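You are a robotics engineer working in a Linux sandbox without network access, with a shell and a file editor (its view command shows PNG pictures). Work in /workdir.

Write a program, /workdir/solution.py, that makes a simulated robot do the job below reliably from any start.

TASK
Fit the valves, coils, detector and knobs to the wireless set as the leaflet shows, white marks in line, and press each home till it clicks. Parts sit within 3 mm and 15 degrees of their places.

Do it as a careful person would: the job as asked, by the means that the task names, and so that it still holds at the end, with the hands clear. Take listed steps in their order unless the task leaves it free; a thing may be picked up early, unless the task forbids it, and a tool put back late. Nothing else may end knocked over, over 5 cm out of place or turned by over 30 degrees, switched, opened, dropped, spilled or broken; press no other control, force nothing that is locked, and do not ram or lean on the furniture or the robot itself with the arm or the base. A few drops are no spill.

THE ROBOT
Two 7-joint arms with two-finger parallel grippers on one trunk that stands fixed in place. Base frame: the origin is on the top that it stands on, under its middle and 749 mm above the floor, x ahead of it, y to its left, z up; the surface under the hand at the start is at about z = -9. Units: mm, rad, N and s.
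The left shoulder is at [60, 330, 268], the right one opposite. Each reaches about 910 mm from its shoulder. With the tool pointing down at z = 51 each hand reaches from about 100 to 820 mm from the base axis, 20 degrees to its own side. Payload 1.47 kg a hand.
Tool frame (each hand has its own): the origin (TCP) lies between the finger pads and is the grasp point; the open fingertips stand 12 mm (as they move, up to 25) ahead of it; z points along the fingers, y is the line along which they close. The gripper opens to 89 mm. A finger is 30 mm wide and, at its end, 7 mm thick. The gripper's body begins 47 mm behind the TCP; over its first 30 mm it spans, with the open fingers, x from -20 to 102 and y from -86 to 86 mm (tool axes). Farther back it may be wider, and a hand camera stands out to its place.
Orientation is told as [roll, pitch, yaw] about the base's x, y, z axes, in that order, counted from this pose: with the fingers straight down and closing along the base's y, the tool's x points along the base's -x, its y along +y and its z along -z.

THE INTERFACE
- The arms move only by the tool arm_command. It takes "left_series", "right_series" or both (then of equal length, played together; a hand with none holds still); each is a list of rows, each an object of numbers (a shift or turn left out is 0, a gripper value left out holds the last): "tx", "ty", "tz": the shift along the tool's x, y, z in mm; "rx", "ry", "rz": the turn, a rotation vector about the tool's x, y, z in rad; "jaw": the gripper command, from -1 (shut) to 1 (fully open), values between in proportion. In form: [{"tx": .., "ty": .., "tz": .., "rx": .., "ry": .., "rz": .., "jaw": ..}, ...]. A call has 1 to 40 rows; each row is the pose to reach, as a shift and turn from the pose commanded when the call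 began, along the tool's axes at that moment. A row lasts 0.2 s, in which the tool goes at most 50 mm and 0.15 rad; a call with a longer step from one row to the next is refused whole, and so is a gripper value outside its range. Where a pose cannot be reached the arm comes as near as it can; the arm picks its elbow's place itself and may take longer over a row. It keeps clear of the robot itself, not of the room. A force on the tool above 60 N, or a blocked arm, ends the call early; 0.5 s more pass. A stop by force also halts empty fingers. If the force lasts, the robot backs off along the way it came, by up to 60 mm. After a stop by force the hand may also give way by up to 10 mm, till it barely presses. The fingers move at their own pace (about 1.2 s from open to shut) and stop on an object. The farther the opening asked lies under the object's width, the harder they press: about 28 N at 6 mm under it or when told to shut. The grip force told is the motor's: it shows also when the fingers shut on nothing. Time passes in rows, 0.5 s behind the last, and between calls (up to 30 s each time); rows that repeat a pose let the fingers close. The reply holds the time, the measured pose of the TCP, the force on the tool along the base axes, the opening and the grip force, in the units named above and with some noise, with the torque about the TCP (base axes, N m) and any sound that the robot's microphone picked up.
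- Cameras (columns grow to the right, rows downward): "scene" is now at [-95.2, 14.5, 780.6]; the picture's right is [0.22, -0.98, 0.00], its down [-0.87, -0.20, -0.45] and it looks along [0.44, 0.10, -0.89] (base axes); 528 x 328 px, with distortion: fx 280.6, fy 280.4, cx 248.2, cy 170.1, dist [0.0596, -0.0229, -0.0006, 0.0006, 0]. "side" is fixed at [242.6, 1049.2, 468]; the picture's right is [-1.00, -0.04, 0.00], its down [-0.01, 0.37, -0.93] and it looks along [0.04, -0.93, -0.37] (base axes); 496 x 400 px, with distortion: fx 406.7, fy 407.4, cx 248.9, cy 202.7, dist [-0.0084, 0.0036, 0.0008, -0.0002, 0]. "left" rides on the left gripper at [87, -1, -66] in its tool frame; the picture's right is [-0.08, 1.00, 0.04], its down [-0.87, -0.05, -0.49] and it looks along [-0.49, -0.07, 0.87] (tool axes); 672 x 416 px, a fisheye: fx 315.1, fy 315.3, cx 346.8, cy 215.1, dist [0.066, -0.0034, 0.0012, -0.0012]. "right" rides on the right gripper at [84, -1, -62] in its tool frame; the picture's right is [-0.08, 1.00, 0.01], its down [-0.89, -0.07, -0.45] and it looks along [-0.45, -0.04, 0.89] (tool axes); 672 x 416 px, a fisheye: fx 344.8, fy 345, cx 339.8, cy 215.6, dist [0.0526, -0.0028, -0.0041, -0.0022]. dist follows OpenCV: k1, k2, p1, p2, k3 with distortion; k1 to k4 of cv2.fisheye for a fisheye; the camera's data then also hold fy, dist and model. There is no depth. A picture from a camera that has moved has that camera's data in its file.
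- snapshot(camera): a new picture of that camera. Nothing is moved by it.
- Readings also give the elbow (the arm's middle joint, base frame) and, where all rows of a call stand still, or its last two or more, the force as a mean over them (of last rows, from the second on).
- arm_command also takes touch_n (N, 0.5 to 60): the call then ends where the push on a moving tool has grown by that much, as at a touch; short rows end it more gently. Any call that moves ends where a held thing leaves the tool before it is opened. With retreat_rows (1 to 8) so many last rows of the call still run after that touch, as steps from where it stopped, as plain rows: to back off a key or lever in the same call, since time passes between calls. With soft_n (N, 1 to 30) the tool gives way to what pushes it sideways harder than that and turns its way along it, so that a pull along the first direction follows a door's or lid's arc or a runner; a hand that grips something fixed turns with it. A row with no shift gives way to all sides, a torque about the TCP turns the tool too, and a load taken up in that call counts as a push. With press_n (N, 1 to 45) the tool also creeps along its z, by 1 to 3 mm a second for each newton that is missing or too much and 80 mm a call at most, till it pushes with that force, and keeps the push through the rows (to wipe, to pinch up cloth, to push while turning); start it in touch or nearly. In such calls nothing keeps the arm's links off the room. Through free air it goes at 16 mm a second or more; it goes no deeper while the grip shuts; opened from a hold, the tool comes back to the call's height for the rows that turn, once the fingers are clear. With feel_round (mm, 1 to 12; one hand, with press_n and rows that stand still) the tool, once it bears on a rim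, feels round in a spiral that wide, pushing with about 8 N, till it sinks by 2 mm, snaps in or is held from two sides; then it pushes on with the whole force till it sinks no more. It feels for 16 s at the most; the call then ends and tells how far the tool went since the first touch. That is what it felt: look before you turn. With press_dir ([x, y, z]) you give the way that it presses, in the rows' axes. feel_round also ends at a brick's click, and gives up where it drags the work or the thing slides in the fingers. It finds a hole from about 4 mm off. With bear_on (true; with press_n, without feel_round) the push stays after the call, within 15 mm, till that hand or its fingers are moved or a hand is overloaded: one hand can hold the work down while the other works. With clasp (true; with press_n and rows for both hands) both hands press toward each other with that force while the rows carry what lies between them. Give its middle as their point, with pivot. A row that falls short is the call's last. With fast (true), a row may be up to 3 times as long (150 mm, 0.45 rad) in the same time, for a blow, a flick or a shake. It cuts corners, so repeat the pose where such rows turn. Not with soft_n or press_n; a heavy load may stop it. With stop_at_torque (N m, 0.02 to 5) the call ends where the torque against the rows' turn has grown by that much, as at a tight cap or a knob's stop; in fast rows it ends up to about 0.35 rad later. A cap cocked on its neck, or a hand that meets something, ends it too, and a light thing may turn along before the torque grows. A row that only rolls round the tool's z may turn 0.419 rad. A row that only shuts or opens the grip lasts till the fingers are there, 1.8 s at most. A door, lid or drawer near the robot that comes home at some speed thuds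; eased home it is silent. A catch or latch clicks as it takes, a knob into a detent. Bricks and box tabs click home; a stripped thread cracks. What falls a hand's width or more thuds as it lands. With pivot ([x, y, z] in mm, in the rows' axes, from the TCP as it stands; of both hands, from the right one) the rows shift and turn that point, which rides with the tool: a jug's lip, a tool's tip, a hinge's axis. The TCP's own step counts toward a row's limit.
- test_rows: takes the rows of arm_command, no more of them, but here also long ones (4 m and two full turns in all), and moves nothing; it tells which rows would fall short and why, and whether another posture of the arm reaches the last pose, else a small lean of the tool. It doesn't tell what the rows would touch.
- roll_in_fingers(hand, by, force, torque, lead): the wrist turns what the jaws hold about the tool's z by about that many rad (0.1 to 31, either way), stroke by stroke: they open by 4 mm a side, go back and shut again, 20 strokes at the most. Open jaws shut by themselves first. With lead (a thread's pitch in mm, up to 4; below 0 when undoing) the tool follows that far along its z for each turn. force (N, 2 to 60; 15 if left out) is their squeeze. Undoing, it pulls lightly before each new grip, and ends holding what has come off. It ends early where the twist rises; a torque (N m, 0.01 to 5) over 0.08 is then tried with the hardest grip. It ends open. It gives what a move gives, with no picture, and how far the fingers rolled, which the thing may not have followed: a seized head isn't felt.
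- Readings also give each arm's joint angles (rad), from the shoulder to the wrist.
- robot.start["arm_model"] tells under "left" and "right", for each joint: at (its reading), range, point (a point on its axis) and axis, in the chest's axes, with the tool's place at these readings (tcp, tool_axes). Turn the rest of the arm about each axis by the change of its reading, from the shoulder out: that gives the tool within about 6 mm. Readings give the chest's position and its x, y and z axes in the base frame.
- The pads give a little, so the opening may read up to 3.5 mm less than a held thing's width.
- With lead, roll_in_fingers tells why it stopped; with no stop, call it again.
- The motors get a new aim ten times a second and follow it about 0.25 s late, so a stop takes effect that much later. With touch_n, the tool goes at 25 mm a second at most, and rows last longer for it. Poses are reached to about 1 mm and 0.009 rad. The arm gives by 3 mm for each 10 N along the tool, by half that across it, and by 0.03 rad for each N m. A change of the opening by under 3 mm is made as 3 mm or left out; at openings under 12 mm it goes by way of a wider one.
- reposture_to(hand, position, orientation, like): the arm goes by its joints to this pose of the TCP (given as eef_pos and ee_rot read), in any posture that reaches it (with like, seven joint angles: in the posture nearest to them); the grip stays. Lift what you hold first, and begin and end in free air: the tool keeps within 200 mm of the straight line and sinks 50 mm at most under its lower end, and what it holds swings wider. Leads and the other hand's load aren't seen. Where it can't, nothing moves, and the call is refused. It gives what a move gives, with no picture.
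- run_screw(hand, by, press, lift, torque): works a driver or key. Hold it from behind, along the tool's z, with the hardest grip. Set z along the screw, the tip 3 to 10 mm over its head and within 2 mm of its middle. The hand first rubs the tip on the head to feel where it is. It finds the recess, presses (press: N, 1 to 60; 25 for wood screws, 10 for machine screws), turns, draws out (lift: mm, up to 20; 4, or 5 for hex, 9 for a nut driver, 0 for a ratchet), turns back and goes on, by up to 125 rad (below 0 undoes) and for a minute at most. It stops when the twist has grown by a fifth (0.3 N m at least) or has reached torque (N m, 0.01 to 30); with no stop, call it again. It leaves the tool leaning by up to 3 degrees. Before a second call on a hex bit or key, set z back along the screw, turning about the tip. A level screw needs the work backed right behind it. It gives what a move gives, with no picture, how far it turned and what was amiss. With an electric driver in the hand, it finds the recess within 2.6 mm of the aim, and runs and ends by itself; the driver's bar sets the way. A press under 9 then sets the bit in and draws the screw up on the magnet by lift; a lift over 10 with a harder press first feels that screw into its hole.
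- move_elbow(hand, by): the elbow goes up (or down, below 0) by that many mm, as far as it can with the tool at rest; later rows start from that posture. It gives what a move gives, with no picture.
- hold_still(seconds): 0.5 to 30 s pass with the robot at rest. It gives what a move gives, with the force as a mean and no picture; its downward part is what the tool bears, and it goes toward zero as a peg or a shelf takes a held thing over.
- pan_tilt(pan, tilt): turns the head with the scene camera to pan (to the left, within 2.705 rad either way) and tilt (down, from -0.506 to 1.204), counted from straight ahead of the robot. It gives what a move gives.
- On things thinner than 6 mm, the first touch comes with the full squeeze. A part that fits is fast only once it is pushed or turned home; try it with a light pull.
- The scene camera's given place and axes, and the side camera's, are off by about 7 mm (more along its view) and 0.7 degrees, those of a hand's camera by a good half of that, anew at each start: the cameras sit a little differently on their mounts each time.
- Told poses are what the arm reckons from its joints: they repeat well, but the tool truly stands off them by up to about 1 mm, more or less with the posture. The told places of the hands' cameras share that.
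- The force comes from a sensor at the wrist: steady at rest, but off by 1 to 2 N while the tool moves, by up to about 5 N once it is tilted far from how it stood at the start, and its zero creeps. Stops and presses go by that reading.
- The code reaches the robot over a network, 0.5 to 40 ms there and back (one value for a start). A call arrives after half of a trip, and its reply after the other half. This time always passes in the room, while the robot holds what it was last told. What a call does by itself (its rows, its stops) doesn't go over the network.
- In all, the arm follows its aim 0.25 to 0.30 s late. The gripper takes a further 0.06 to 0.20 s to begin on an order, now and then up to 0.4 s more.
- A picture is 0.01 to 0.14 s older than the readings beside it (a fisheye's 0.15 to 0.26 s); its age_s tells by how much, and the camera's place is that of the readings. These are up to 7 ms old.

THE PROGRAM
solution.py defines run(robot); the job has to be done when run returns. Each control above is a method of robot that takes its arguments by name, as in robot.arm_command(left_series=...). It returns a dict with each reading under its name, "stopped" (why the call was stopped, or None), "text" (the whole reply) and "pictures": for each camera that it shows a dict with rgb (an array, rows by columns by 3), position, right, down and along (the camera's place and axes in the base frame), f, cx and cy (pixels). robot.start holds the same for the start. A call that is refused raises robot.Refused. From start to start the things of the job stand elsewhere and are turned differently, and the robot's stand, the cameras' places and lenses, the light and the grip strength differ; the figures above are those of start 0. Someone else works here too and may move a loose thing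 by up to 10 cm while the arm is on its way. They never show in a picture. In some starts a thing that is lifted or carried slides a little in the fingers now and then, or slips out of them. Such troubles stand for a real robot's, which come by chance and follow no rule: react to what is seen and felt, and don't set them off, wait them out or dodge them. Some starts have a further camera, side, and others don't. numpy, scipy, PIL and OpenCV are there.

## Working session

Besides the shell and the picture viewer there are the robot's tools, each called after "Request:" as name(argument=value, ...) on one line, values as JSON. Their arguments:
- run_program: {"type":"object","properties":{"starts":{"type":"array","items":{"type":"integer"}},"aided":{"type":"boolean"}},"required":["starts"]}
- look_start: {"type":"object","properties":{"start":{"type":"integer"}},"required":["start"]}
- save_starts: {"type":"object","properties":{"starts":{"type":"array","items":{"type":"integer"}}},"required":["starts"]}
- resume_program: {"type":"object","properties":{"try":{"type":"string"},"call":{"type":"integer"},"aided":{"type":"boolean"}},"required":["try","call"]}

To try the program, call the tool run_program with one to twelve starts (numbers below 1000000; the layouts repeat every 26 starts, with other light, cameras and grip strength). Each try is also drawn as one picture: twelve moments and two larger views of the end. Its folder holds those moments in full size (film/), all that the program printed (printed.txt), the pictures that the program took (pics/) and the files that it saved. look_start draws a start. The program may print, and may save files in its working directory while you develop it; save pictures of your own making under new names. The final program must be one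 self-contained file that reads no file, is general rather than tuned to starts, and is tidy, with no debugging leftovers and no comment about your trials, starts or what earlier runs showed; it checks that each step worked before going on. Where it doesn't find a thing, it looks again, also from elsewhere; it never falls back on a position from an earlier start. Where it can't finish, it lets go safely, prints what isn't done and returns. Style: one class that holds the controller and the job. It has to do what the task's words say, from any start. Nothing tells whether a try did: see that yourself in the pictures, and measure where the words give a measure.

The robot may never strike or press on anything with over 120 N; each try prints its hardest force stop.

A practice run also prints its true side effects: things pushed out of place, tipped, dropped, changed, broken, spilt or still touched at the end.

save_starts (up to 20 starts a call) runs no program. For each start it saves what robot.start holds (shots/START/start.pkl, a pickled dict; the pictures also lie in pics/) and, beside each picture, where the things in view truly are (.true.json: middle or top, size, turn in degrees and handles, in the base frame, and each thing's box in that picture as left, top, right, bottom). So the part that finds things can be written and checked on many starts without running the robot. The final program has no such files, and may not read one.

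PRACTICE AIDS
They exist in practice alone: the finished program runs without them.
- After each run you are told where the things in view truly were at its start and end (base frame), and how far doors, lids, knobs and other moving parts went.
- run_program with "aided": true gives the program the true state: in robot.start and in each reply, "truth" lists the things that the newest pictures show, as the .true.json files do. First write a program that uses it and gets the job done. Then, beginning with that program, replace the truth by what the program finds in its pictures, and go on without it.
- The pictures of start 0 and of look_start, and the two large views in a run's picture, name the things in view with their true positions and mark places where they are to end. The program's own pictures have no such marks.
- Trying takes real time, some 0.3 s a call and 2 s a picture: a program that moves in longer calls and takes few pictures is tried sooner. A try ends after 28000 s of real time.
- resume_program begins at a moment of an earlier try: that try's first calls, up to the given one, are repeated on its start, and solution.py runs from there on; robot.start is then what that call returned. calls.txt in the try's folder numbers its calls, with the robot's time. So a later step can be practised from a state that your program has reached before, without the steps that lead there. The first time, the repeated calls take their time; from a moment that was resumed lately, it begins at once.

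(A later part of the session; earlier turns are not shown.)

```bash
cd /workdir; cat src/b2_vision.py src/c_arm.py src/d_const.py
```

```text
# ---------------------------------------------------------------- seeing

def camera_pose(picture):
    return frame(picture["down"], picture["along"], picture["position"])


def make_view(picture, hand, tool, opening, mount):
    rgb = cv2.GaussianBlur(np.asarray(picture["rgb"], np.float32), (0, 0), 0.6)
    return Record(hand=hand, tool=tool, camera=tool @ mount, rgb=rgb, cast=np.zeros(3),
                  focal=np.array([picture["f"], picture["fy"]]),
                  centre=np.array([picture["cx"], picture["cy"]]),
                  bend=np.r_[picture["dist"][::-1], 1],
                  fingers=[obstacle(hand, apply(tool, points)) for points in finger_shapes(opening)])


def project(view, points):
    """Pixels of points in a fisheye view."""
    local = (points - view.camera[:3, 3]) @ view.camera[:3, :3]
    off_axis = np.hypot(local[..., 0], local[..., 1]) + 1e-9
    angle = np.minimum(np.arctan2(off_axis, local[..., 2]), 1.4)
    bent = angle * np.polyval(view.bend, angle ** 2)
    return local[..., :2] * (bent / off_axis)[..., None] * view.focal + view.centre


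def rays_through(view, pixels):
    flat, angles = (pixels - view.centre) / view.focal, np.linspace(0, 1.4, 200)
    angle = np.interp(norm(flat), angles * np.polyval(view.bend, angles ** 2), angles)[:, None]
    return np.c_[unit(flat) * np.sin(angle), np.cos(angle)] @ view.camera[:3, :3].T


def in_frame(view, pixels, border=4):
    inside = (pixels > border) & (pixels < np.array(view.rgb.shape[1::-1]) - 1 - border)
    return inside.all(-1) & (norm((pixels - view.centre) / view.focal) < 1.02)


def sample(image, pixels):
    """An image's values at a two-dimensional array of pixels."""
    return cv2.remap(image, pixels.astype(np.float32), None, cv2.INTER_LINEAR,
                     borderMode=cv2.BORDER_REPLICATE)


def tone(rgb):
    """Lightness and two colour contrasts, in which exposure and colour cast are mere offsets."""
    return np.log(np.asarray(rgb, np.float32) + 10) @ TONE_AXES.T


def finger_shapes(opening):
    half, tip = opening / 2, tip_ahead(opening)
    for side in (-1, 1):
        yield np.r_[box((0, side * (half + 3.5), tip), (32, 9, 2)),
                    box((0, side * (half + 8), tip - 40), (34, 18, 2))]
        yield box((0, side * (half + 22), tip - 58), (36, 46, 38))


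def uncovered(view, obstacles, margin):
    """A mask of the pixels that show neither the fingers nor any of the obstacles."""
    mask = np.ones(view.rgb.shape[:2], np.float32)
    for thing in view.fingers + obstacles:
        corners = thing.points[ConvexHull(thing.points).simplices]
        edges = np.linspace(corners, np.roll(corners, -1, 1), 6, axis=2)
        for facet in project(view, edges.reshape(len(corners), -1, 3)).round().astype(np.int32):
            cv2.fillPoly(mask, [facet], 0)
    return cv2.erode(mask, np.ones((2 * margin + 1,) * 2))


def plan_view(views, low, high, height, pitch, obstacles=()):
    """The tones of a level plane, each spot from the views that look most steeply down on it."""
    axes = [np.arange(low[i], high[i], pitch) for i in (0, 1)]
    points = grid(*axes, [height]).reshape(len(axes[0]), -1, 3)
    layers, worth = [], []
    for view in views:
        pixels = project(view, points)
        seen = in_frame(view, pixels) * sample(uncovered(view, list(obstacles), 3), pixels)
        central = 1 - 0.3 * norm((pixels - view.centre) / view.focal) ** 2
        layers.append(tone(sample(view.rgb, pixels)) - view.cast)
        worth.append(seen * central * unit(view.camera[:3, 3] - points)[..., 2] ** 2)
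    layers, worth = np.float32(layers), np.float32(worth)
    return Record(views=views, points=points, pitch=pitch, layers=layers, worth=worth,
                  tones=fused(layers, worth))


def fused(layers, worth):
    """For each spot the median of its three best layers, or the best if there are fewer, or 0."""
    order = np.argsort(-worth, 0)[:3]
    order = np.where(np.take_along_axis(worth, order, 0) > 0.3, order, order[0])
    tones = np.median(np.take_along_axis(layers, order[..., None], 0), 0)
    return tones * (worth.max(0) > 0.1)[..., None]


def even_out(views):
    """Finds the casts with which the views agree and the table top has the tone zero."""
    plan = plan_view(views, (0, -700), (900, 700), 0, 15)
    rows, differences = [np.ones(len(views))], [np.zeros(3)]
    for i, j in itertools.combinations(range(len(views)), 2):
        both = (plan.worth[i] > 0.3) & (plan.worth[j] > 0.3)
        if both.sum() > 50:
            rows.append(np.sqrt(both.sum()) * np.subtract(*np.eye(len(views))[[i, j]]))
            differences.append(rows[-1][i] * np.median((plan.layers[i] - plan.layers[j])[both], 0))
    casts = np.linalg.lstsq(rows, differences, rcond=None)[0]
    near = (abs(plan.points - 320 * X) < 300).all(2)
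    tones = fused(plan.layers - casts[:, None, None], plan.worth)[near]
    alike = norm(tones - tones[:, None]) < 0.06
    table = tones[alike[alike.sum(1).argmax()]].mean(0)
    for view, cast in zip(views, casts):
        view.cast = view.cast + cast + table


def table_top(plan):
    """The sides of the table top: they lie round the largest stretch that has its tone."""
    plain = (norm(plan.tones * (0.15, 1, 1)) < 0.11) & (plan.worth.max(0) > 0.1)
    plain = cv2.morphologyEx(np.uint8(plain), cv2.MORPH_OPEN, np.ones((3, 3)))
    _, labels, stats, _ = cv2.connectedComponentsWithStats(plain)
    areas = np.r_[0, stats[1:, cv2.CC_STAT_AREA]]
    return faces_of(plan.points[areas[labels] > 0.1 * areas.max()][:, :2])


def template(model, pose, pitch, way):
    """A model and its shadow, seen along a way on the plane z = 0: tones and their weights."""
    pieces = [(apply(pose, piece.points), piece.material) for piece in model]
    pieces.sort(key=lambda piece: (piece[1] != "glass", piece[1] not in ("mirror", "metal"),
                                   -piece[0].mean(0) @ way))
    flats = [(points - points[:, 2:] * way / way[2])[:, 1::-1] * 3 / pitch for points, _ in pieces]
    half = (abs(np.concatenate(flats)).max(0) / 3 + 10 / pitch).astype(int) + 1
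    canvas = np.zeros((*(6 * half[::-1] + 3), 4), np.float32)
    for flat, (_, material) in zip(flats, pieces):
        corners = (flat + 3 * half + 1).round().astype(np.int32)
        cv2.fillConvexPoly(canvas, cv2.convexHull(corners), (*TONES[material], 1))
    canvas[..., 0] -= 0.8 * (1 - canvas[..., 3]) * cv2.GaussianBlur(canvas[..., 3], (0, 0), 24 / pitch)
    canvas = cv2.GaussianBlur(canvas, (0, 0), 2.2)[1::3, 1::3]
    tones, cover = canvas[..., :3], canvas[..., 3]
    rim = cv2.dilate(cover, cv2.getStructuringElement(cv2.MORPH_ELLIPSE, (int(18 / pitch) | 1,) * 2))
    weight = (cover + rim) / (cover + rim).sum()
    tones[..., 0] -= (weight * tones[..., 0]).sum()
    return tones, weight


def matches(plan, model, poses, count=4, way=-Z):
    """The best places in a plan for a model in any of the poses, as (score up to 1, pose)."""
    def swept(layer, kernel):
        return cv2.filter2D(layer, -1, kernel, borderType=cv2.BORDER_CONSTANT)

    image = cv2.GaussianBlur(np.float32(plan.tones), (0, 0), 0.6)
    squares = (image ** 2).sum(2)
    best, which = np.full(image.shape[:2], -1, np.float32), np.zeros(image.shape[:2], int)
    for index, pose in enumerate(shift(-plan.points[0, 0] * Z) @ poses):
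        tones, weight = template(model, pose, plan.pitch, way)
        common = sum(swept(image[..., i], weight * tones[..., i]) for i in range(3))
        contrast = swept(squares, weight) - swept(image[..., 0], weight) ** 2
        score = 2 * common / (contrast + (weight * norm(tones) ** 2).sum())
        which[score > best], best = index, np.maximum(score, best)
    found = []
    for _ in range(count):
        spot = np.unravel_index(best.argmax(), best.shape)
        found.append((float(best[spot]), shift(plan.points[spot] * (1, 1, 0)) @ poses[which[spot]]))
        best[norm(plan.points - plan.points[spot]) < 0.5 * plan.pitch * min(weight.shape)] = -1
    return found


def outline(view, model, pose, obstacles, shortest):
    """Visible points on the outlines of a model's pieces, their tangents and their pieces."""
    eye = apply(inverse(pose), view.camera[:3, 3])
    rows = [np.zeros((0, 7))]
    for index, piece in enumerate(model):
        if not piece.edged:
            continue
        rays = piece.points - eye
        local = rays @ frame(view.camera[:3, 1] @ pose[:3, :3], rays.mean(0), 0)[:3, :3]
        flat = local[:, :2] / local[:, 2:] * view.focal
        ring = cv2.convexHull(flat.astype(np.float32), returnPoints=False)[:, 0]
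        ring = np.r_[ring, ring[0]]
        run = np.r_[0, np.cumsum(norm(np.diff(flat[ring], axis=0)))]
        if run[-1] > shortest:
            count = int(np.clip(run[-1] / 3, 6, 80))
            at = np.interp((np.arange(count) + 0.5) * run[-1] / count, run, np.arange(len(run)))
            a, b = piece.points[ring[at.astype(int)]], piece.points[ring[at.astype(int) + 1]]
            rows.append(np.c_[a + (b - a) * (at % 1)[:, None], unit(b - a), np.full(count, index)])
    rows = np.concatenate(rows)
    rows = rows[in_frame(view, project(view, apply(pose, rows[:, :3])))]
    for index, piece in enumerate(model):
        if piece.faces is not None:
            rows = rows[(rows[:, 6] == index) | ~hidden_by(piece.faces, eye, rows[:, :3])]
    for thing in view.fingers + list(obstacles):
        rows = rows[~hidden_by(thing.faces @ pose, eye, rows[:, :3])]
    return apply(pose, rows[:, :3]), rows[:, 3:6] @ pose[:3, :3].T, rows[:, 6].astype(int)


def edges(view, model, pose, reach, obstacles=()):
    """Where a view shows edges within reach (pixels) of a model's outline.

    For each point of the outline: how far out its edge lies, how clear that edge is, and by
    how many pixels the point goes outward for each millimetre that it is moved.
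    """
    points, tangents, pieces = outline(view, model, pose, obstacles, 6 * reach)
    vague = np.array([piece.material in ("glass", "hole") for piece in model])[pieces]
    found = Record(points=points, slopes=points, gaps=0.0 * vague, clear=0.0 * vague, sharp=~vague)
    found.pieces = pieces  # DEV
    if not len(points):
        return found
    pixels = project(view, points)
    rates = (project(view, points[:, None] + 0.01 * np.eye(3)) - pixels[:, None]) / 0.01
    along = unit((tangents[:, None] @ rates)[:, 0])
    normals = along[:, ::-1] * (1, -1)
    offsets = np.arange(-reach - 2, reach + 2.1, 0.5)
    lines = pixels[:, None] + normals[:, None] * offsets[:, None]
    rgb = np.mean([sample(view.rgb, lines + side * along[:, None]) for side in (-1, 0, 1)], 0)
    tones, light, offsets = tone(rgb), rgb ** 2.2, offsets[2:-1] - 0.25
    steps, rises = tones[:, :-3] - tones[:, 3:], light[:, :-3] - light[:, 3:]
    wanted = unit(np.array([TONES[piece.material] for piece in model]) * (0.6, 1, 1))[pieces]
    strength = np.where(vague[:, None], 0.5 * norm(steps), (steps @ wanted[..., None])[..., 0])
    peak = np.arange(len(points)), (strength / (1 + (offsets / reach) ** 2)).argmax(1)
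    rise = (rises @ unit(rises[peak])[..., None])[..., 0] * (abs(offsets - offsets[peak[1], None]) < 1.8)
    share = np.maximum(rise - 0.5 * rise.max(1, keepdims=True), 1e-9)
    found.slopes, found.gaps = (rates @ normals[..., None])[..., 0], share @ offsets / share.sum(1)
    found.clear = np.clip(strength[peak] / 0.06 - 0.3, 0, 1) * (abs(found.gaps) < reach)
    return found


def twist_rows(found, pivot, axes):
    """For each edge: pixels outward for a shift along each axis, and for a turn about it."""
    return np.c_[found.slopes @ axes, np.cross(found.points - pivot, found.slopes) @ axes]


def robust_step(rows, gaps, clear, reach, spread, so_far):
    """The step that closes most gaps while the sum of all steps stays within its spread."""
    step, prior = np.zeros(len(spread)), (0.6 * reach / np.asarray(spread)) ** 2
    for width in (1.0, 0.5, 0.3, 0.3):
        weighted = rows.T * clear / (1 + ((rows @ step - gaps) / (width * reach)) ** 2) ** 2
        step = np.linalg.solve(weighted @ rows + np.diag(prior), weighted @ gaps - prior * so_far)
    return step


def fit(views, model, pose, spread, reaches, obstacles=(), axes=np.eye(3)):
    """Lays a model's outline on the edges in some views; gives the pose and the share that fits.

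    spread tells how far the pose may be off: three shifts along the axes, three turns about them.
    """
    middle, so_far = model[0].points.mean(0), np.zeros(6)
    for reach in reaches:
        found = [edges(view, model, pose, reach, obstacles) for view in views]
        pivot = apply(pose, middle)
        rows = np.concatenate([twist_rows(some, pivot, axes) for some in found])
        gaps, clear, sharp = np.concatenate([(some.gaps, some.clear, some.sharp) for some in found], 1)
        step = robust_step(rows, gaps, clear * (0.4 + 0.6 * sharp), reach, spread, so_far)
        pose, so_far = shift(axes @ step[:3]) @ turn(axes @ step[3:], pivot) @ pose, so_far + step
    return pose, (clear * sharp * (abs(rows @ step - gaps) < 0.6 * reach)).sum() / (sharp.sum() + 5)


def settle(views, model, pose, obstacles):
    """Fits a thing that rests as in a pose, or else lies askew if the views plainly say so."""
    level = fit(views, model, pose, (8, 8, 0.05, 5e-4, 5e-4, 0.3), (11, 7, 4, 3, 2), obstacles)
    if not 0.2 < level[1] < 0.8:
        return level
    askew = fit(views, model, level[0], (4, 4, 3, 0.1, 0.1, 0.2), (7, 4, 3, 2), obstacles)
    return askew if askew[1] > level[1] + 0.12 else level


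def calibrate(views, mounts, deck, scale, reaches):
    """Fits the deck's pose, the set's scale and the cameras' mounts to views of the set."""
    spread = np.r_[20, 20, 20, 1e-5, 1e-5, 0.1, 0.05, np.tile([3, 3, 3, 0.006, 0.006, 0.006], 2),
                   np.full(3 * len(views), 0.5)]
    so_far, mounts = np.zeros(len(spread)), dict(mounts)
    for reach in reaches:
        model, rows, found = scaled(set_model(), scale), [], []
        for index, view in enumerate(views):
            own, mount = slice(19 + 3 * index, 22 + 3 * index), 7 + 6 * HANDS.index(view.hand)
            view.camera = shift(so_far[own]) @ view.tool @ mounts[view.hand]
            found.append(edges(view, model, deck, reach))
            block = np.zeros((len(found[-1].gaps), len(spread)))
            block[:, :6] = twist_rows(found[-1], deck[:3, 3], np.eye(3))
            block[:, 6] = (found[-1].slopes * (found[-1].points - deck[:3, 3])).sum(1)
            block[:, mount:mount + 6] = -twist_rows(found[-1], view.camera[:3, 3], view.camera[:3, :3])
            block[:, own] = -found[-1].slopes
            rows.append(block)
        gaps, clear = np.concatenate([(some.gaps, some.clear) for some in found], 1)
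        step = robust_step(np.concatenate(rows), gaps, clear, reach, spread, so_far)
        deck, scale = shift(step[:3]) @ turn(step[3:6], deck[:3, 3]) @ deck, scale * (1 + step[6])
        for hand, change in zip(HANDS, step[7:19].reshape(2, 6)):
            mounts[hand] = mounts[hand] @ shift(change[:3]) @ turn(change[3:])
        so_far += step
    return mounts, deck, scale, np.mean(clear * (abs(gaps) < 1.2))


def has_colour(views, piece, pose):
    """Whether the hue of a strongly coloured piece is to be seen at its place."""
    wanted = np.array(TONES[piece.material][1:])
    points = apply(pose, 0.8 * piece.points + 0.2 * piece.points.mean(0))[None]
    seen = [np.median(tone(sample(view.rgb, project(view, points)))[0] - view.cast, 0)[1:]
            for view in views]
    return norm(wanted) < 0.5 or (seen @ unit(wanted) / (norm(seen) + 0.03)).max() > 0.78


def mark_angle(views, part, pose, scale):
    """How far a part is turned about its axis from a pose, by its white mark, and how plainly."""
    if part.kind == "valve":
        spots, facing = grid([0], [-14.9], np.arange(13, 29, 2.5)), -Y
    else:
        spots, facing = np.r_[grid([0], [5, 7, 9], [24]), grid([0], [15.5, 18, 20.5], [6])], Z
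    angles = circle(180)
    poses = pose @ turn(np.outer(angles, Z))
    whiter = unit(np.subtract(TONES["white"], TONES[part.model[0].material]))
    total, count = np.zeros(180), np.full(180, 2.0)
    for view in views:
        eye = view.camera[:3, 3]
        lines = [apply(poses, scale * spots + x * X) for x in (0, -3, 3)]
        middle, *sides = [tone(sample(view.rgb, project(view, line))) @ whiter for line in lines]
        seen = (unit(eye - lines[0]) * (poses[:, None, :3, :3] @ facing)).sum(2) > 0.25
        seen &= in_frame(view, project(view, lines[0]))
        for faces in [finger.faces for finger in view.fingers] + [part.model[1].faces @ inverse(pose)]:
            seen &= ~hidden_by(faces, eye, lines[0].reshape(-1, 3)).reshape(seen.shape)
        total += (seen * (middle - np.maximum(*sides))).sum(1)
        count += seen.sum(1)
    return angles[(total / count).argmax()], (total / count).max()


def shared_features(views):
    """The places of print and other patterns that two of the views show."""
    sift, matcher = cv2.SIFT_create(1200, contrastThreshold=0.02), cv2.BFMatcher(crossCheck=True)
    seen, places = [], []
    for view in views:
        grey = np.uint8(np.clip(view.rgb.mean(2) * 150 / np.exp(view.cast[0] / 0.9), 0, 255))
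        keys, looks = sift.detectAndCompute(grey, np.uint8(uncovered(view, [], 4)))
        if len(keys) > 1:
            seen.append((view.camera[:3, 3], rays_through(view, cv2.KeyPoint_convert(keys)), looks))
    for (eye, rays, looks), (other_eye, other_rays, other_looks) in itertools.combinations(seen, 2):
        i, j = np.array([(m.queryIdx, m.trainIdx) for m in matcher.match(looks, other_looks)]).T
        across = np.cross(rays[i], other_rays[j])
        depth = (np.cross(other_eye - eye, other_rays[j]) * across).sum(1) / (norm(across) ** 2 + 1e-9)
        meet = (abs(unit(across) @ (other_eye - eye)) < 1.5) & (norm(across) > 0.15) & (depth > 80)
        places.append(eye + rays[i][meet] * depth[meet, None])
    return np.concatenate(places)


def leaflet_shape(features, table):
    """The wedge that the leaflet's stand fills, from the features that lie on its leaning board."""
    points, lean = features[abs(features[:, 2] - table - 165) < 135] - table * Z, np.tan(deg(30))
    backs = heading(circle(720))
    depths = np.round((backs @ points.T - lean * points[:, 2]) / 5)
    counts = [np.unique(row, return_counts=True) for row in depths]
    best = np.argmax([count.max(initial=0) for _, count in counts])
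    if counts[best][1].max(initial=0) < 40:
        return None
    depth = counts[best][0][counts[best][1].argmax()]
    stand = frame(backs[best], Z, table * Z)
    board = points[abs(depths[best] - depth) <= 1] @ stand[:3, :3]
    board = board[abs(board[:, 0] - np.percentile(board[:, 0], (2, 98)).mean()) < 240]
    left, right = np.sort(board[:, 0])[[8, -9]]
    width = max(right - left + 32, 750 - (right - left))
    wedge = [(x, y, z) for x in (-width / 2, width / 2)
             for y, z in ((0, 0), (300 * lean, 300), (205, 300), (205, 0))]
    return apply(stand @ shift(((left + right) / 2, np.median(board[:, 1] - lean * board[:, 2]), 0)), wedge)


# ---------------------------------------------------------------- the arms

def make_arm(start, hand):
    """An arm's joints, and a stock of natural postures from which to solve for a pose."""
    model, chest = start["arm_model"][hand], np.array(start["chest position"])
    axes = unit(model["axis"])
    tool = np.array(model["tool_axes"])
    arm = Record(at=np.array(model["at"]), limits=np.array(model["range"]).T, axes=axes,
                 spin=np.array([np.cross(np.eye(3), axis) for axis in axes]),
                 points=np.array(model["point"] + [model["tcp"]]) + chest,
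                 tool=frame(tool[1], tool[2], 0)[:3, :3])
    stock = np.random.default_rng(0).uniform([-2.8, -1.0, -1.1, 0.4, -2.6, -1.5, 0],
                                             [2.8, 1.5, 1.1, 3.1, 2.6, 2.9, 0], (40000, 7))
    pose = forward(arm, stock)[0]
    useful = (pose[:, 2, 2] < 0.3) & (pose[:, 2, 3] > -60) & (pose[:, 2, 3] < 550)
    arm.stock, arm.index = stock[useful], cKDTree(posture_key(pose[useful]))
    return arm


def posture_key(poses):
    return np.c_[apply(poses, -240 * Z), 200 * poses[:, :3, 2]]


def forward(arm, postures):
    """Tool poses, joint places and joint axes for an array of postures."""
    angles = (postures - arm.at)[..., None, None]
    rotation = np.tile(np.eye(3), (len(postures), 1, 1))
    places, axes = [np.tile(arm.points[0], (len(postures), 1))], []
    for j, spin in enumerate(arm.spin):
        axes.append(rotation @ arm.axes[j])
        rotation = rotation @ (np.eye(3) + np.sin(angles[:, j]) * spin
                               + (1 - np.cos(angles[:, j])) * (spin @ spin))
        places.append(places[-1] + rotation @ (arm.points[j + 1] - arm.points[j]))
    pose = shift(places.pop())
    pose[:, :3, :3] = rotation @ arm.tool
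    return pose, np.stack(places, 1), np.stack(axes, 1)


def solve_arm(arm, poses, seeds, steps=8, relax=0):
    """Postures near the seeds that reach the poses, and which of them do.

    Over the first relax steps the spare joint eases towards an upright elbow and away
    from the joints' ends.
    """
    postures = np.array(seeds, float)
    low, high = arm.limits + [[0.03], [-0.03]]
    for step in range(steps + 1):
        tool, places, axes = forward(arm, postures)
        error = np.c_[(poses - tool)[:, :3, 3] / 300, rotation_of(poses @ inverse(tool))]
        if step == steps:
            return postures, norm(error) < 0.003
        error *= np.minimum(1, 0.5 / (norm(error) + 1e-9))[:, None]
        columns = np.concatenate([np.cross(axes, tool[:, None, :3, 3] - places) / 300, axes], 2)
        jacobian = columns.transpose(0, 2, 1)
        ease = np.zeros_like(postures)
        if step < relax:
            ease = 0.7 * (np.clip(postures, low + 0.3, high - 0.3) - postures)
            ease -= postures * [0, 0, 0.25, 0, 0.05, 0, 0]
        rest = error[..., None] - jacobian @ ease[..., None]
        change = columns @ np.linalg.solve(jacobian @ columns + 1e-3 * np.eye(6), rest)
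        postures = np.clip(postures + ease + change[..., 0], low, high)


def stock_seeds(arm, poses, count):
    """For each pose so many stock postures near it, the last joint rolled to suit."""
    seeds = arm.stock[arm.index.query(posture_key(poses), count)[1].ravel()]
    tool, _, axes = forward(arm, seeds)
    have, want = tool[:, :3, 0], np.repeat(poses[:, :3, 0], count, 0)
    seeds[:, 6] = np.arctan2((np.cross(have, want) * axes[:, 6]).sum(1), (have * want).sum(1))
    return seeds


def tip_ahead(opening):
    """How far the fingertips stand ahead of the TCP: the fingers swing on 55 mm links."""
    return np.sqrt(55.0 ** 2 - (opening / 2 - 9.0) ** 2) - 30.0


def hand_balls(opening, closing_to, camera):
    """The gripper as rows of (x, y, z, radius, comfortable clearance) in the tool frame."""
    half, tip, knuckle = opening / 2, tip_ahead(closing_to), tip_ahead(opening)
    balls = []
    for side in (-1, 1):
        for x in (-15, -5, 5, 15):
            balls += [(x, side * y, z, 0, 5) for y, z in (
                (closing_to / 2 + 2, tip), (half, tip), (half + 7.5, knuckle),
                (half + 8.5, knuckle - 12), (half + 11, knuckle - 25), (half + 14, knuckle - 36))]
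        for x in (-8, 8):
            balls += [(x, side * (half + 12), knuckle - 46, 10, 6),
                      (x, side * (half + 28), knuckle - 61, 14, 8),
                      (x, side * (half / 2 + 40), -72, 16, 8)]
        balls += [(0, side * 28, -69, 23, 10), (0, side * 26, -95, 33, 10),
                  (0, side * 15, -125, 41, 12)]
    balls += [(0, 0, -69, 23, 10), (0, 0, -165, 45, 15), (0, 0, -210, 47, 20), (0, 0, -250, 50, 25)]
    housing = apply(camera, -10 * Z)
    balls += [(*housing, 24, 10), (*(housing + [35, 0, -140]) / 2, 16, 10)]
    return np.array(balls, float)


def link_balls(places, axes):
    """Middles, radii and comfortable clearances of balls that cover wrist, forearm and elbow."""
    shoulder, elbow, wrist = places[:, 1], places[:, 3], places[:, 5]
    back = axes[:, 4] * np.sign(((elbow - wrist) * axes[:, 4]).sum(1))[:, None]
    middles = [wrist + 32 * axes[:, 5], wrist - 32 * axes[:, 5], wrist + 70 * back,
               wrist + 140 * back, wrist + 210 * back, (wrist + 250 * back + elbow) / 2,
               elbow, (shoulder + elbow) / 2]
    return np.stack(middles, 1), np.array([50, 50, 68, 56, 56, 75, 85, 80.0]), np.full(8, 30.0)


def obstacle(name, points):
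    return Record(name=name, points=points, faces=faces_of(points),
                  low=points.min(0), high=points.max(0))


def capsule(a, b, radius):
    ball = box(0, np.full(3, 2.0 * radius), 0.59 * radius)
    return np.r_[ball + a, ball + b]


def trunk_obstacles(arms, pan):
    """The post that carries the head, and the columns under the shoulders."""
    post = [lathe([(58, -12), (58, 50)], sides=12), lathe([(38, 50), (38, 100)], sides=12),
            box((15, 0, 112), (130, 46, 34)), capsule((-10, 0, 140), (-140, 0, 780), 32)]
    found = [obstacle("post", apply(turn(pan * Z), points)) for points in post]
    for hand, arm in arms.items():
        shoulder = arm.points[0]
        foot = shoulder * [1, 1, 0]
        found += [obstacle(hand, points) for points in (
            box(foot - 10 * Z, (142, 142, 20)), lathe([(65, 0), (65, 14)], foot, sides=12),
            lathe([(52, 0), (52, shoulder[2])], foot, sides=12), capsule(shoulder, shoulder, 62))]
    return found


def crowding(middles, radii, comfort, obstacles, margin):
    """A cost for how near each row of balls comes to the obstacles; infinite within margin."""
    slack = np.full(middles.shape[:2], np.inf)
    reach = (radii + comfort + np.max(margin))[:, None]
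    low, high = middles - reach, middles + reach
    row_low, row_high = low.min(1), high.max(1)
    for thing in obstacles:
        rows = np.flatnonzero(((row_low < thing.high) & (row_high > thing.low)).all(1))
        row, ball = np.nonzero(((low[rows] < thing.high) & (high[rows] > thing.low)).all(2))
        near = rows[row], ball
        slack[near] = np.minimum(slack[near], distance_to(thing.faces, middles[near]) - radii[ball])
    cost = (np.clip(1 - slack / comfort, 0, 1) ** 2).max(1)
    return np.where(slack.min(1) < margin, np.inf, 4 * cost)


# ---------------------------------------------------------------- the job

PARKED = np.array([-1.45, -0.25, 0.0, 1.8, 0.0, 1.6, 0.0])
# What the left camera looks at in a survey (x, y, the picture's turn); the right one mirrors it.
SURVEY = [(150, 540, 270), (480, 520, 270), (760, 330, 180), (720, 0, 180), (450, 200, 180),
          (380, -40, 90), (250, 230, 90), (110, 90, 180)]
LIFT, HOVER, PLAY = 55.0, 12.0, 4.5
```

```bash
cd /workdir; cat src/e_motion.py src/f_look.py
```

```text
class WirelessSetJob:
    """The controller and the job. A step that fails raises RuntimeError."""

    def __init__(self, robot):
        self.robot = robot
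        self.reading = robot.start
        self.arms = {hand: make_arm(robot.start, hand) for hand in HANDS}
        self.aim = {hand: self.tool(hand) for hand in HANDS}
        self.told_mount = {hand: inverse(self.tool(hand)) @ camera_pose(self.picture(hand))
                           for hand in HANDS}
        self.mount = dict(self.told_mount)
        self.random = np.random.default_rng(1)
        self.table = -5.0
        self.scale = 1.0
        self.deck = self.top = self.plan = None
        self.mishaps = []
        self.furniture = []
        self.parts = []
        self.views = []
        self.held = None

    # ------------------------------------------------------------ readings and calls

    def tool(self, hand):
        pose = shift(self.reading[hand + "_eef_pos"])
        pose[:3, :3] = Rotation.from_euler("xyz", self.reading[hand + "_ee_rot"]).as_matrix()
        return pose @ FINGERS_DOWN

    def posture(self, hand):
        return np.array(self.reading[hand + "_joint angles"])

    def opening(self, hand):
        return float(np.clip(self.reading[hand + "_gripper_width"], 0, FULL_OPENING))

    def picture(self, camera):
        return self.robot.snapshot(camera=camera)["pictures"][camera]

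    def force(self, hand):
        return np.array(self.reading.get(hand + "_mean force", self.reading[hand + "_contact_force"]))

    def call(self, control, **arguments):
        """Uses a control, keeps its readings and listens; returns why it stopped early, if it did."""
        self.reading = getattr(self.robot, control)(**arguments)
        hands = np.array([self.tool(hand) for hand in HANDS])
        for sound in self.reading.get("heard", "").split(", "):
            home = sound in ("snap", "click")
            parts = [part for part in self.parts if part.fitted != home]
            if parts and (home or sound == "pop"):
                min(parts, key=lambda part: norm((self.deck @ part.seat - hands)[:, :2, 3]).min()).fitted = home
        return self.reading["stopped"]

    def series(self, hand, poses):
        change = inverse(self.aim[hand]) @ poses
        rows = np.c_[change[:, :3, 3], rotation_of(change)].tolist()
        return {hand + "_series": [dict(zip(("tx", "ty", "tz", "rx", "ry", "rz"), row)) for row in rows]}

    def follow(self, hand, poses, **options):
        """Leads the tool through some poses; returns why it stopped early, if it did."""
        stopped = self.call("arm_command", **self.series(hand, poses), **options)
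        distance, angle = apart(self.tool(hand), poses[-1])
        strayed = max(distance, 100 * angle) > 3 + 0.5 * norm(self.force(hand))
        self.aim[hand] = self.tool(hand) if stopped or strayed or "press_n" in options else poses[-1]
        return stopped

    def move(self, hand, pose, step=40.0, rest=0, **options):
        """Moves the tool along a straight line and lets it rest there for so many rows."""
        change = inverse(self.aim[hand]) @ pose
        way, rotation = change[:3, 3], rotation_of(change)
        count = int(min(max(norm(way) / step, norm(rotation) / 0.12), 34)) + 1
        done = np.minimum(np.arange(1, count + rest + 1) / count, 1)[:, None]
        return self.follow(hand, self.aim[hand] @ shift(done * way) @ turn(done * rotation), **options)

    def rise(self, hand, height, **options):
        return self.move(hand, shift(height * Z) @ self.aim[hand], **options)

    def set_jaw(self, hand, opening):
        jaw = float(np.clip(2 * opening / FULL_OPENING - 1, -1, 1))
        if self.call("arm_command", **{hand + "_series": [{"jaw": jaw}] * 2}):
            self.aim[hand] = self.tool(hand)

    # ------------------------------------------------------------ keeping clear

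    def obstacles(self, hand, without=None):
        """All that this hand has to keep clear of while the other arm is parked."""
        other = HANDS[hand == "left"]
        places = forward(self.arms[other], PARKED[None])[1][0]
        found = trunk_obstacles(self.arms, self.reading["head pan, tilt"][0])
        found.append(obstacle(other, capsule(places[1] + 40 * Z, places[3], 80)))
        found += self.furniture
        return found + [obstacle(part.name, apply(part.pose, part.hull)) for part in self.parts
                        if part.pose is not None and part is not without]

    def hand_cost(self, poses, balls, obstacles, margin=1.0):
        middles = apply(poses, balls[:, :3])
        cost = crowding(middles, balls[:, 3], balls[:, 4], obstacles, margin)
        lowest = (middles[..., 2] - 1.1 * balls[:, 3]).min(1)
        return np.where(lowest < self.table + margin, np.inf, cost)

    def arm_cost(self, hand, postures, obstacles, margin=1.0):
        """A cost for awkward postures; infinite where the links would touch something."""
        arm = self.arms[hand]
        tool, places, axes = forward(arm, postures)
        middles, radii, comfort = link_balls(places, axes)
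        own = [thing for thing in obstacles if thing.name == hand]
        rest = [thing for thing in obstacles if thing.name != hand]
        cost = crowding(middles, radii, comfort, rest, margin)
        cost += crowding(middles[:, :4], radii[:4] - 8, comfort[:4], own, 0)
        camera = (tool @ self.mount[hand])[:, None, :3, 3]
        cost[(norm(middles - camera) - radii).min(1) < 25] = np.inf
        cost[(middles[..., 2] - radii).min(1) < self.table + 10] = np.inf
        room = np.minimum(postures - arm.limits[0], arm.limits[1] - postures)
        cost += 2 * (np.clip(1 - room / 0.2, 0, 1) ** 2).sum(1)
        cost += 3 * np.clip([-0.7, 0.9, 0.4] - postures[:, 1::2], 0, 0.8).sum(1)
        cost += 0.3 * postures[:, 2] ** 2
        shoulder = self.arms[HANDS[hand == "left"]].points[1]
        gap = norm(apply(tool, np.outer(range(-270, -50, 30), Z)) - shoulder).min(1)
        cost += np.where(gap < 140, np.inf, np.clip(190 - gap, 0, 50) / 15)
        for failed_hand, failed in self.mishaps:
            cost += 3 * (failed_hand == hand) * np.exp(-(norm(postures - failed) / 0.5) ** 2)
        return cost + 0.1 * postures[:, 4] ** 2

    def reach(self, hand, poses, balls, obstacles, above=0.0, margin=1.0):
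        """For each pose a cost, and the posture that high above it from which to go down."""
        cost = self.hand_cost(poses, balls, obstacles, margin)
        postures = np.zeros((len(poses), 7))
        free = np.flatnonzero(np.isfinite(cost))
        if len(free):
            arm, tries = self.arms[hand], 3
            low = np.repeat(poses[free], tries, 0)
            found, good = solve_arm(arm, low, stock_seeds(arm, poses[free], tries), 10, 6)
            extra = np.where(good, self.arm_cost(hand, found, obstacles, margin), np.inf)
            best = extra.reshape(-1, tries).argmin(1) + tries * np.arange(len(free))
            found, extra = found[best], extra[best]
            if above:
                high = shift(above * Z) @ poses[free]
                found, good = solve_arm(arm, high, found, 4)
                extra = np.maximum(extra, self.arm_cost(hand, found, obstacles, margin))
                extra[~good | np.isinf(self.hand_cost(high, balls, obstacles, margin))] = np.inf
            cost[free] += extra
            postures[free] = found
        return cost, postures

    def balls_now(self, hand):
        """The gripper as it is now, with what it holds."""
        balls = hand_balls(self.opening(hand), self.opening(hand), self.mount[hand])
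        if self.held and self.held.hand == hand:
            load = apply(self.held.grip, self.held.part.hull)
            balls = np.r_[balls, np.c_[load, np.tile([0, 5], (len(load), 1))]]
        return balls

    # ------------------------------------------------------------ travelling

    def way_is_free(self, hand, a, b, balls, obstacles):
        """Whether the arm keeps clear between two postures, and well clear away from its ends."""
        postures = np.linspace(a, b, int(max(abs(b - a) * [40, 40, 30, 30, 20, 20, 8])) + 3)
        poses = forward(self.arms[hand], postures)[0]
        gone = norm(postures[:, None] - [a, b]).min(1)
        margin = np.minimum(14 + 70 * gone, 38)
        return (poses[:, 2, 3].max() < 580
                and np.isfinite(self.hand_cost(poses, balls, obstacles, margin)).all()
                and np.isfinite(self.arm_cost(hand, postures, obstacles, margin / 2)).all())

    def routes(self, hand, goal):
        """Yields free routes to a posture, each as a height to rise and postures to pass."""
        arm, balls, obstacles = self.arms[hand], self.balls_now(hand), self.obstacles(hand)
        heights = (0, 40, 90, 150, 220, 300)
        ends = []
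        for posture in self.posture(hand), goal:
            ladder, pose = [posture], forward(arm, posture[None])[0]
            for height in heights[1:]:
                raised = shift(height * Z) @ pose
                found, good = solve_arm(arm, raised, ladder[-1:], 5)
                if not good[0] or raised[0, 2, 3] > 520:
                    break
                ladder.append(found[0])
            ends.append(ladder)
        pairs = sorted(itertools.product(*(range(len(ladder)) for ladder in ends)), key=sum)
        for i, j in pairs:
            if self.way_is_free(hand, ends[0][i], ends[1][j], balls, obstacles):
                yield heights[i], [ends[1][j]]
        for spread in np.linspace(0.1, 0.8, 250):
            i, j = pairs[self.random.integers(len(pairs))]
            via = (ends[0][i] + ends[1][j]) / 2
            via[1:6] += self.random.random() * (PARKED - via)[1:6]
            via = np.clip(via + self.random.normal(0, spread, 7) / 2, *(arm.limits + [[0.1], [-0.1]]))
            if all(self.way_is_free(hand, end, via, balls, obstacles)
                   for end in (ends[0][i], ends[1][j])):
                yield heights[i], [via, ends[1][j]]

    def glide(self, hand, goal):
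        """Leads the tool along the way that it takes when the joints go evenly to a posture."""
        start = self.posture(hand)
        poses = forward(self.arms[hand], np.linspace(start, goal, int(abs(goal - start).sum() / 0.04) + 2))[0]
        for stretch in np.array_split(poses, len(poses) // 40 + 1):
            if "short by" in self.robot.test_rows(**self.series(hand, stretch))["text"]:
                return None
            stopped = self.follow(hand, stretch)
            if stopped:
                return stopped
        return None

    def swing(self, hand, goal):
        """Goes to a posture in hops in which the tool goes nearly straight; tells if it got there."""
        postures = np.linspace(self.posture(hand), goal, 13)
        poses = forward(self.arms[hand], postures)[0]
        path = poses[:, :3, 3]
        bulge = norm(path - np.linspace(path[0], path[-1], 13)).max()
        if bulge > 110 or path[:, 2].min() < path[[0, -1], 2].min() - 30:
            if not self.swing(hand, postures[6]):
                return False
        try:
            stopped = self.call("reposture_to", hand=hand, position=path[-1].tolist(), like=goal.tolist(),
                                orientation=roll_pitch_yaw(poses[-1] @ FINGERS_DOWN).tolist())
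        except self.robot.Refused:
            stopped = self.glide(hand, goal)
        self.aim[hand] = self.tool(hand)
        if stopped:
            raise RuntimeError(f"the {hand} arm {stopped}")
        return apart(self.tool(hand), poses[-1], 100 * X)[0] < 10

    def travel(self, hand, goal):
        """Brings an arm to a posture through free air."""
        if abs(goal - PARKED)[:6].max() > 0:
            self.park(HANDS[hand == "left"])
        pose = forward(self.arms[hand], goal[None])[0][0]
        for failures in range(4):
            height, postures = next(itertools.islice(self.routes(hand, goal), 2 * failures, None), (0, []))
            if not postures:
                break
            if height:
                self.rise(hand, height)
            if all(self.swing(hand, posture) for posture in postures):
                if postures[-1] is not goal:
                    self.move(hand, pose, step=25)
                if apart(self.tool(hand), pose)[0] < 8:
                    return
                break
        self.mishaps.append((hand, goal))
        raise RuntimeError(f"the {hand} arm finds no way to its goal")

    def park(self, hand):
        now = self.posture(hand)
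        if abs(now - PARKED)[:6].max() > 0.35:
            self.travel(hand, np.r_[PARKED[:6], np.clip(now[6], -2.8, 2.8)])

    def viewpoints(self, hand, target, ways, distance, rolls=circle(8)):
        """Costs and postures for seeing a target along each way, the picture turned by each roll."""
        ways, downs = np.repeat(unit(ways), len(rolls), 0), np.tile(heading(rolls), (len(ways), 1))
        cameras = frame(downs, ways, target - distance * ways) @ turn(deg(-8) * X)
        cost, postures = self.reach(hand, cameras @ inverse(self.mount[hand]), self.balls_now(hand),
                                    self.obstacles(hand), margin=15)
        for thing in self.obstacles(hand):
            if distance_to(thing.faces, target) > 5:
                cost[hidden_by(thing.faces, target, cameras[:, :3, 3])] = np.inf
        return cost + 0.4 * abs(postures - self.posture(hand)).max(1), postures

    # ------------------------------------------------------------ finding things

    def calibrate(self, views, deck, scale, reaches):
        """Takes over the deck's pose, the scale and the cameras' mounts if the views bear them out."""
        mounts, deck, scale, share = calibrate(views, self.mount, deck, scale, reaches)
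        if share > 0.6:
            self.mount, self.deck, self.scale = mounts, deck, scale
            self.table = deck[2, 3] - DECK_HEIGHT * scale
        for view in views:
            view.camera = view.tool @ self.mount[view.hand]
        return share > 0.6

    def find_set(self):
        plan = self.table_plan(self.views, (0, -750), (950, 750), self.table, 5, above=70)
        poses = shift((self.table + DECK_HEIGHT) * Z) @ turn(np.outer(circle(90), Z))
        found = [(score, pose, scale) for scale in (0.96, 1.04)
                 for score, pose in matches(plan, scaled(set_model(), scale), poses, 10)]
        found.sort(key=lambda match: -match[0])
        return any(self.calibrate(self.views, pose @ turn(flip * Z), scale, (10, 8, 6, 4, 3, 2))
                   for flip in (0, np.pi) for _, pose, scale in found)

    def fixed_furniture(self):
        """The set with what stands out of its deck, and the leaflet."""
        shapes = [box(-DECK_HEIGHT / 2 * Z, (350, 180, DECK_HEIGHT))]
        shapes += [piece.points for piece in set_model() if piece.faces is not None]
        shapes += [lathe([(3, 0), (3, 14.3)], at, sides=6) for at in (*DIALS, SMALL_SHAFT)]
        found = [obstacle("set", apply(self.deck, self.scale * shape)) for shape in shapes]
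        leaflet = leaflet_shape(shared_features(self.views), self.table)
        return found + ([] if leaflet is None else [obstacle("leaflet", leaflet)])

    def sightings(self, thing, plans, covers, way=-Z):
        """Where some plans and the views behind them show a thing, as (belief up to 1, pose)."""
        guesses = [] if thing.pose is None else [(plans[0], 0.55, thing.pose)]
        for poses in thing.rests:
            poses = shift(plans[0].floor * Z) @ poses
            height = apply(poses[0], thing.model[0].points)[:, 2].max()
            plan = min(plans, key=lambda plan: abs(plan.points[0, 0, 2] - height))
            guesses += [(plan, *match) for match in matches(plan, thing.model, poses, 4, way) if match[0] > 0.2]
        found = []
        for plan, score, pose in guesses:
            spot = norm(plan.points - apply(pose, thing.middle)).argmin()
            best = np.argsort(-plan.worth.reshape(len(plan.views), -1)[:, spot])[:4]
            views = [plan.views[i] for i in best]
            pose, share = settle(views, thing.model, pose, covers)
            middle = apply(pose, thing.middle)
            if (all(distance_to(cover.faces, middle) > 0 for cover in covers)
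                    and has_colour(views, thing.model[0], pose)):
                found.append((score * share, pose))
        return found

    def table_plan(self, views, low, high, floor, pitch, covers=(), above=15):
        """A plan of what lies on a floor of that height, with the light on the table made even."""
        plan = plan_view(views, low, high, floor + above, pitch, covers)
        plan.floor = floor
        plan.seen = (plan.worth.max(0) > 0.1) & (distance_to(self.top, plan.points[..., :2]) < 5)
        tones = plan.tones
        for slack in (0.4, 0.25, 0.15, 0.12):
            bare = np.float32(plan.seen * np.exp(-norm(tones / (slack, 0.1, 0.1)) ** 2))[..., None]
            sums = np.dstack([bare * plan.tones, bare])
            for _ in range(3):
                sums = cv2.blur(sums, (int(80 / pitch) | 1,) * 2)
            tones = plan.tones - sums[..., :3] / (sums[..., 3:] + 1e-4)
        plan.tones = tones * plan.seen[..., None]
        return plan

    def find_all(self, things, least=0.2):
        """Gives each thing the place in the survey that shows it best and is not taken."""
        covers = self.covers()
        plans = [self.table_plan(self.views, (-60, -820), (1020, 820), self.table, pitch, covers, above)
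                 for pitch, above in ((3, 15), (4, 75))]
        found = [(belief, thing, pose) for thing in things
                 for belief, pose in self.sightings(thing, plans, covers)]
        for belief, thing, pose in sorted(found, key=lambda sighting: -sighting[0]):
            thing.dbg = getattr(thing, 'dbg', []) + [(belief, apply(pose, thing.middle), self.taken(thing, pose))]  # DEV
            if belief > least and thing.pose is None and not self.taken(thing, pose):
                thing.pose = pose
        self.plan = plans[0]

    def look(self, hand):
        """A new view from where the hand is, once it has come to rest."""
        self.call("hold_still", seconds=0.5)
        picture = self.picture(hand)
        tool = camera_pose(picture) @ inverse(self.told_mount[hand])
        self.aim[hand] = tool
        view = make_view(picture, hand, tool, self.opening(hand), self.mount[hand])
        if self.plan:
            pixels = project(view, self.plan.points[::3, ::3])
            bare = (self.plan.seen & (norm(self.plan.tones) < 0.1))[::3, ::3] & in_frame(view, pixels)
            bare &= sample(uncovered(view, self.furniture, 3), pixels) > 0.9
            if bare.any():
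                view.cast = np.median(tone(sample(view.rgb, pixels))[bare], 0)
        return view

    def look_at(self, hands, target, ways, distance, rolls=circle(8)):
        """A view of a target along the handiest of some ways, or None if no hand gets there."""
        for _ in range(3):
            options = [(cost, hand, posture) for hand in hands for cost, posture
                       in zip(*self.viewpoints(hand, target, ways, distance, rolls))]
            cost, hand, posture = min(options, key=lambda option: option[0])
            if np.isinf(cost):
                distance += 50
                continue
            try:
                self.travel(hand, posture)
            except RuntimeError:
                continue
            return self.look(hand)
        return None

    def survey(self, offset=(0, 0, 0)):
        """Takes new views of the whole table."""
        views = []
        for hand in HANDS:
            foot = self.arms[hand].points[0] * (1, 1, 0)
            for x, y, roll in SURVEY:
                target = np.array([x, y * SIDE[hand], 0.0]) + offset
                eye = foot + unit(target - foot) * np.clip(norm(target - foot), 300, 640) + 440 * Z
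                eye[0] = max(eye[0], 190)
                for turns in ([0], [-30, 30, -60, 60]):
                    rolls = SIDE[hand] * deg(roll + np.array(turns))
                    views.append(self.look_at([hand], target, [target - eye], norm(target - eye), rolls))
                    if views[-1]:
                        break
        self.views = [view for view in views if view]
        even_out(self.views)

    def take_stock(self):
        """Finds the table, the set, the leaflet, the wooden blocks and the parts."""
        self.furniture = [obstacle("unknown", box(900 * X, (1400, 2400, 570)))]
        for hand in HANDS:
            self.rise(hand, max(350 - self.tool(hand)[2, 3], 0))
        for offset in (0, 0, 0), (60, 60, 0), (-40, -80, 0):
            self.survey(offset)
            self.top = table_top(plan_view(self.views, (-50, -900), (1150, 900), self.table, 10))
            if self.find_set():
                break
        else:
            raise RuntimeError("the set is nowhere to be seen")
        self.furniture = self.fixed_furniture()
        for hand, side in itertools.product(HANDS[::-1], circle(3)):
            view = self.look_at([hand], self.deck[:3, 3], 0.6 * heading(side + deg([-30, 0, 30])) - Z, 250)
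            self.views += [view] if view else []
        self.calibrate(self.views, self.deck, self.scale, (5, 3, 2, 2))
        even_out(self.views)
        self.furniture = self.fixed_furniture()
        blocks, self.parts = make_blocks(self.scale), make_parts(self.scale)
        self.find_all(blocks + self.parts)
        self.furniture += [obstacle("block", apply(block.pose, block.hull))
                           for block in blocks if block.pose is not None]

    def covers(self):
        """What may hide a loose part."""
        fitted = [obstacle(part.name, apply(part.pose, part.hull)) for part in self.parts if part.fitted]
        return (trunk_obstacles(self.arms, self.reading["head pan, tilt"][0]) + fitted
                + [thing for thing in self.furniture if thing.name != "block"])

    def taken(self, thing, pose):
        """Whether another part is known to lie where this thing seems to."""
        return any(norm(apply(part.pose, part.middle) - apply(pose, thing.middle)) < 25
                   for part in self.parts if part.pose is not None and part is not thing)

    def spot(self, part, view, near, radius):
        """Looks for a part round a place in a view, and updates its neighbours as well."""
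        covers = self.covers()
        plan = self.table_plan([view], near - radius, near + radius, self.table, 2.5, covers)
        for other in sorted(self.parts, key=lambda other: other is part):
            was = near if other is part or other.pose is None else apply(other.pose, other.middle)
            if other.fitted or norm(was - near) > radius - 50:
                continue
            found = [(belief - 0.001 * norm(apply(pose, other.middle) - was), pose) for belief, pose
                     in self.sightings(other, [plan], covers, unit(was - view.camera[:3, 3]))
                     if not self.taken(other, pose)]
            belief, pose = max(found, key=lambda sighting: sighting[0], default=(0, None))
            print("spot", other.name, sorted([round(b, 2) for b, _ in found])[::-1], None if pose is None else apply(pose, other.middle) - was)  # DEV
            if belief > (0.25 if other is part else 0.45):
                other.pose = pose
                if other is part:
                    return True
        return False

    def locate(self, part):
        """Finds a part anew from close by, looking ever more widely."""
        for distance, radius in (210, 170), (330, 300), (210, 170), (260, 170):
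            if part.pose is None:
                self.survey(self.random.uniform(-50, 50, 3) * (1, 1, 0))
                self.find_all([other for other in self.parts if other.pose is None])
            if part.pose is None:
                break
            near = apply(part.pose, part.middle)
            slopes = (0.75,) if part.kind == "valve" and stands(part) else (0.1, 0.45)
            view = self.look_at(HANDS, near, np.vstack([slope * heading(circle(6)) - Z for slope in slopes]), distance)
            if view and self.spot(part, view, near, radius):
                if norm(apply(part.pose, part.middle) - view.camera[:3, 3]) < 320:
                    part.views = [view]
                    return
            elif radius > 200:
                part.pose = None
        raise RuntimeError("it is nowhere to be seen")

    def read_mark(self, part):
        """Turns an upright part's pose to where its white mark is, looking from more sides if need be."""
        target = apply(part.pose, 20 * Z)
        first = target - part.views[0].camera[:3, 3]
        for side in deg([180, 90, 270, 0, 135, 225, 315, 45, 0]) + np.arctan2(first[1], first[0]):
            angle, plainness = mark_angle(part.views, part, part.pose, self.scale)
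            print("mark", np.degrees(angle), plainness)  # DEV
            if plainness > 0.2:
                part.pose = part.pose @ turn(angle * Z)
                return
            view = self.look_at(HANDS, target, 0.8 * heading(side + deg([-8, 8])) - Z, 190)
            if view:
                self.confirm(part, view)
        raise RuntimeError("its white mark is not to be seen")

    def confirm(self, part, view):
        """Checks that a part still lies where it did, and measures its pose more closely."""
        covers = self.covers()
        pose, share = settle([view], part.model, part.pose, covers)
        print("confirm", share, apart(pose, part.pose, part.middle))  # DEV
        if share < 0.35 or apart(pose, part.pose, part.middle)[0] > 10:
            raise RuntimeError("it is no longer where it was")
        part.views.append(view)
        both, common = settle(part.views, part.model, part.pose, covers)
        if common > share - 0.2:
            pose = fit([view], part.model, both, (1, 1, 0.02, 5e-4, 5e-4, 0.02), (5, 3, 3), covers)[0]
        else:
            part.views = [view]
        print("  both", common, apart(pose, both, part.middle), "low", apply(pose, part.hull)[:, 2].min() - self.table, pose[2, :3], off(part, pose))  # DEV
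        part.pose = pose

    def follow_set(self, view):
        """Measures where the set stands now; if it has been moved far, looks for it anew."""
        before = self.deck
        covers = [thing for thing in self.covers() if thing.name != "set"]
        covers.append(obstacle("load", apply(view.tool @ self.held.grip, self.held.part.hull)))
        deck, share = max((fit([view], scaled(set_model(), self.scale), before,
                               (3, 3, 0.05, 1e-5, 1e-5, 0.01), reaches, covers)
                           for reaches in ((5, 3, 2), (18, 12, 8, 5, 3, 2))), key=lambda found: found[1])
        print("deck", share, (deck - self.deck)[:3, 3])  # DEV
        if share > 0.35:
            self.deck = deck
        else:
            self.survey()
            self.find_set()
        change = self.deck @ inverse(before)
        self.furniture = [obstacle("set", apply(change, thing.points)) if thing.name == "set" else thing
                          for thing in self.furniture]
        for part in self.parts:
            if part.fitted:
                part.pose = change @ part.pose
        if share <= 0.35:
            raise RuntimeError("the set is no longer where it was")
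        return change
```

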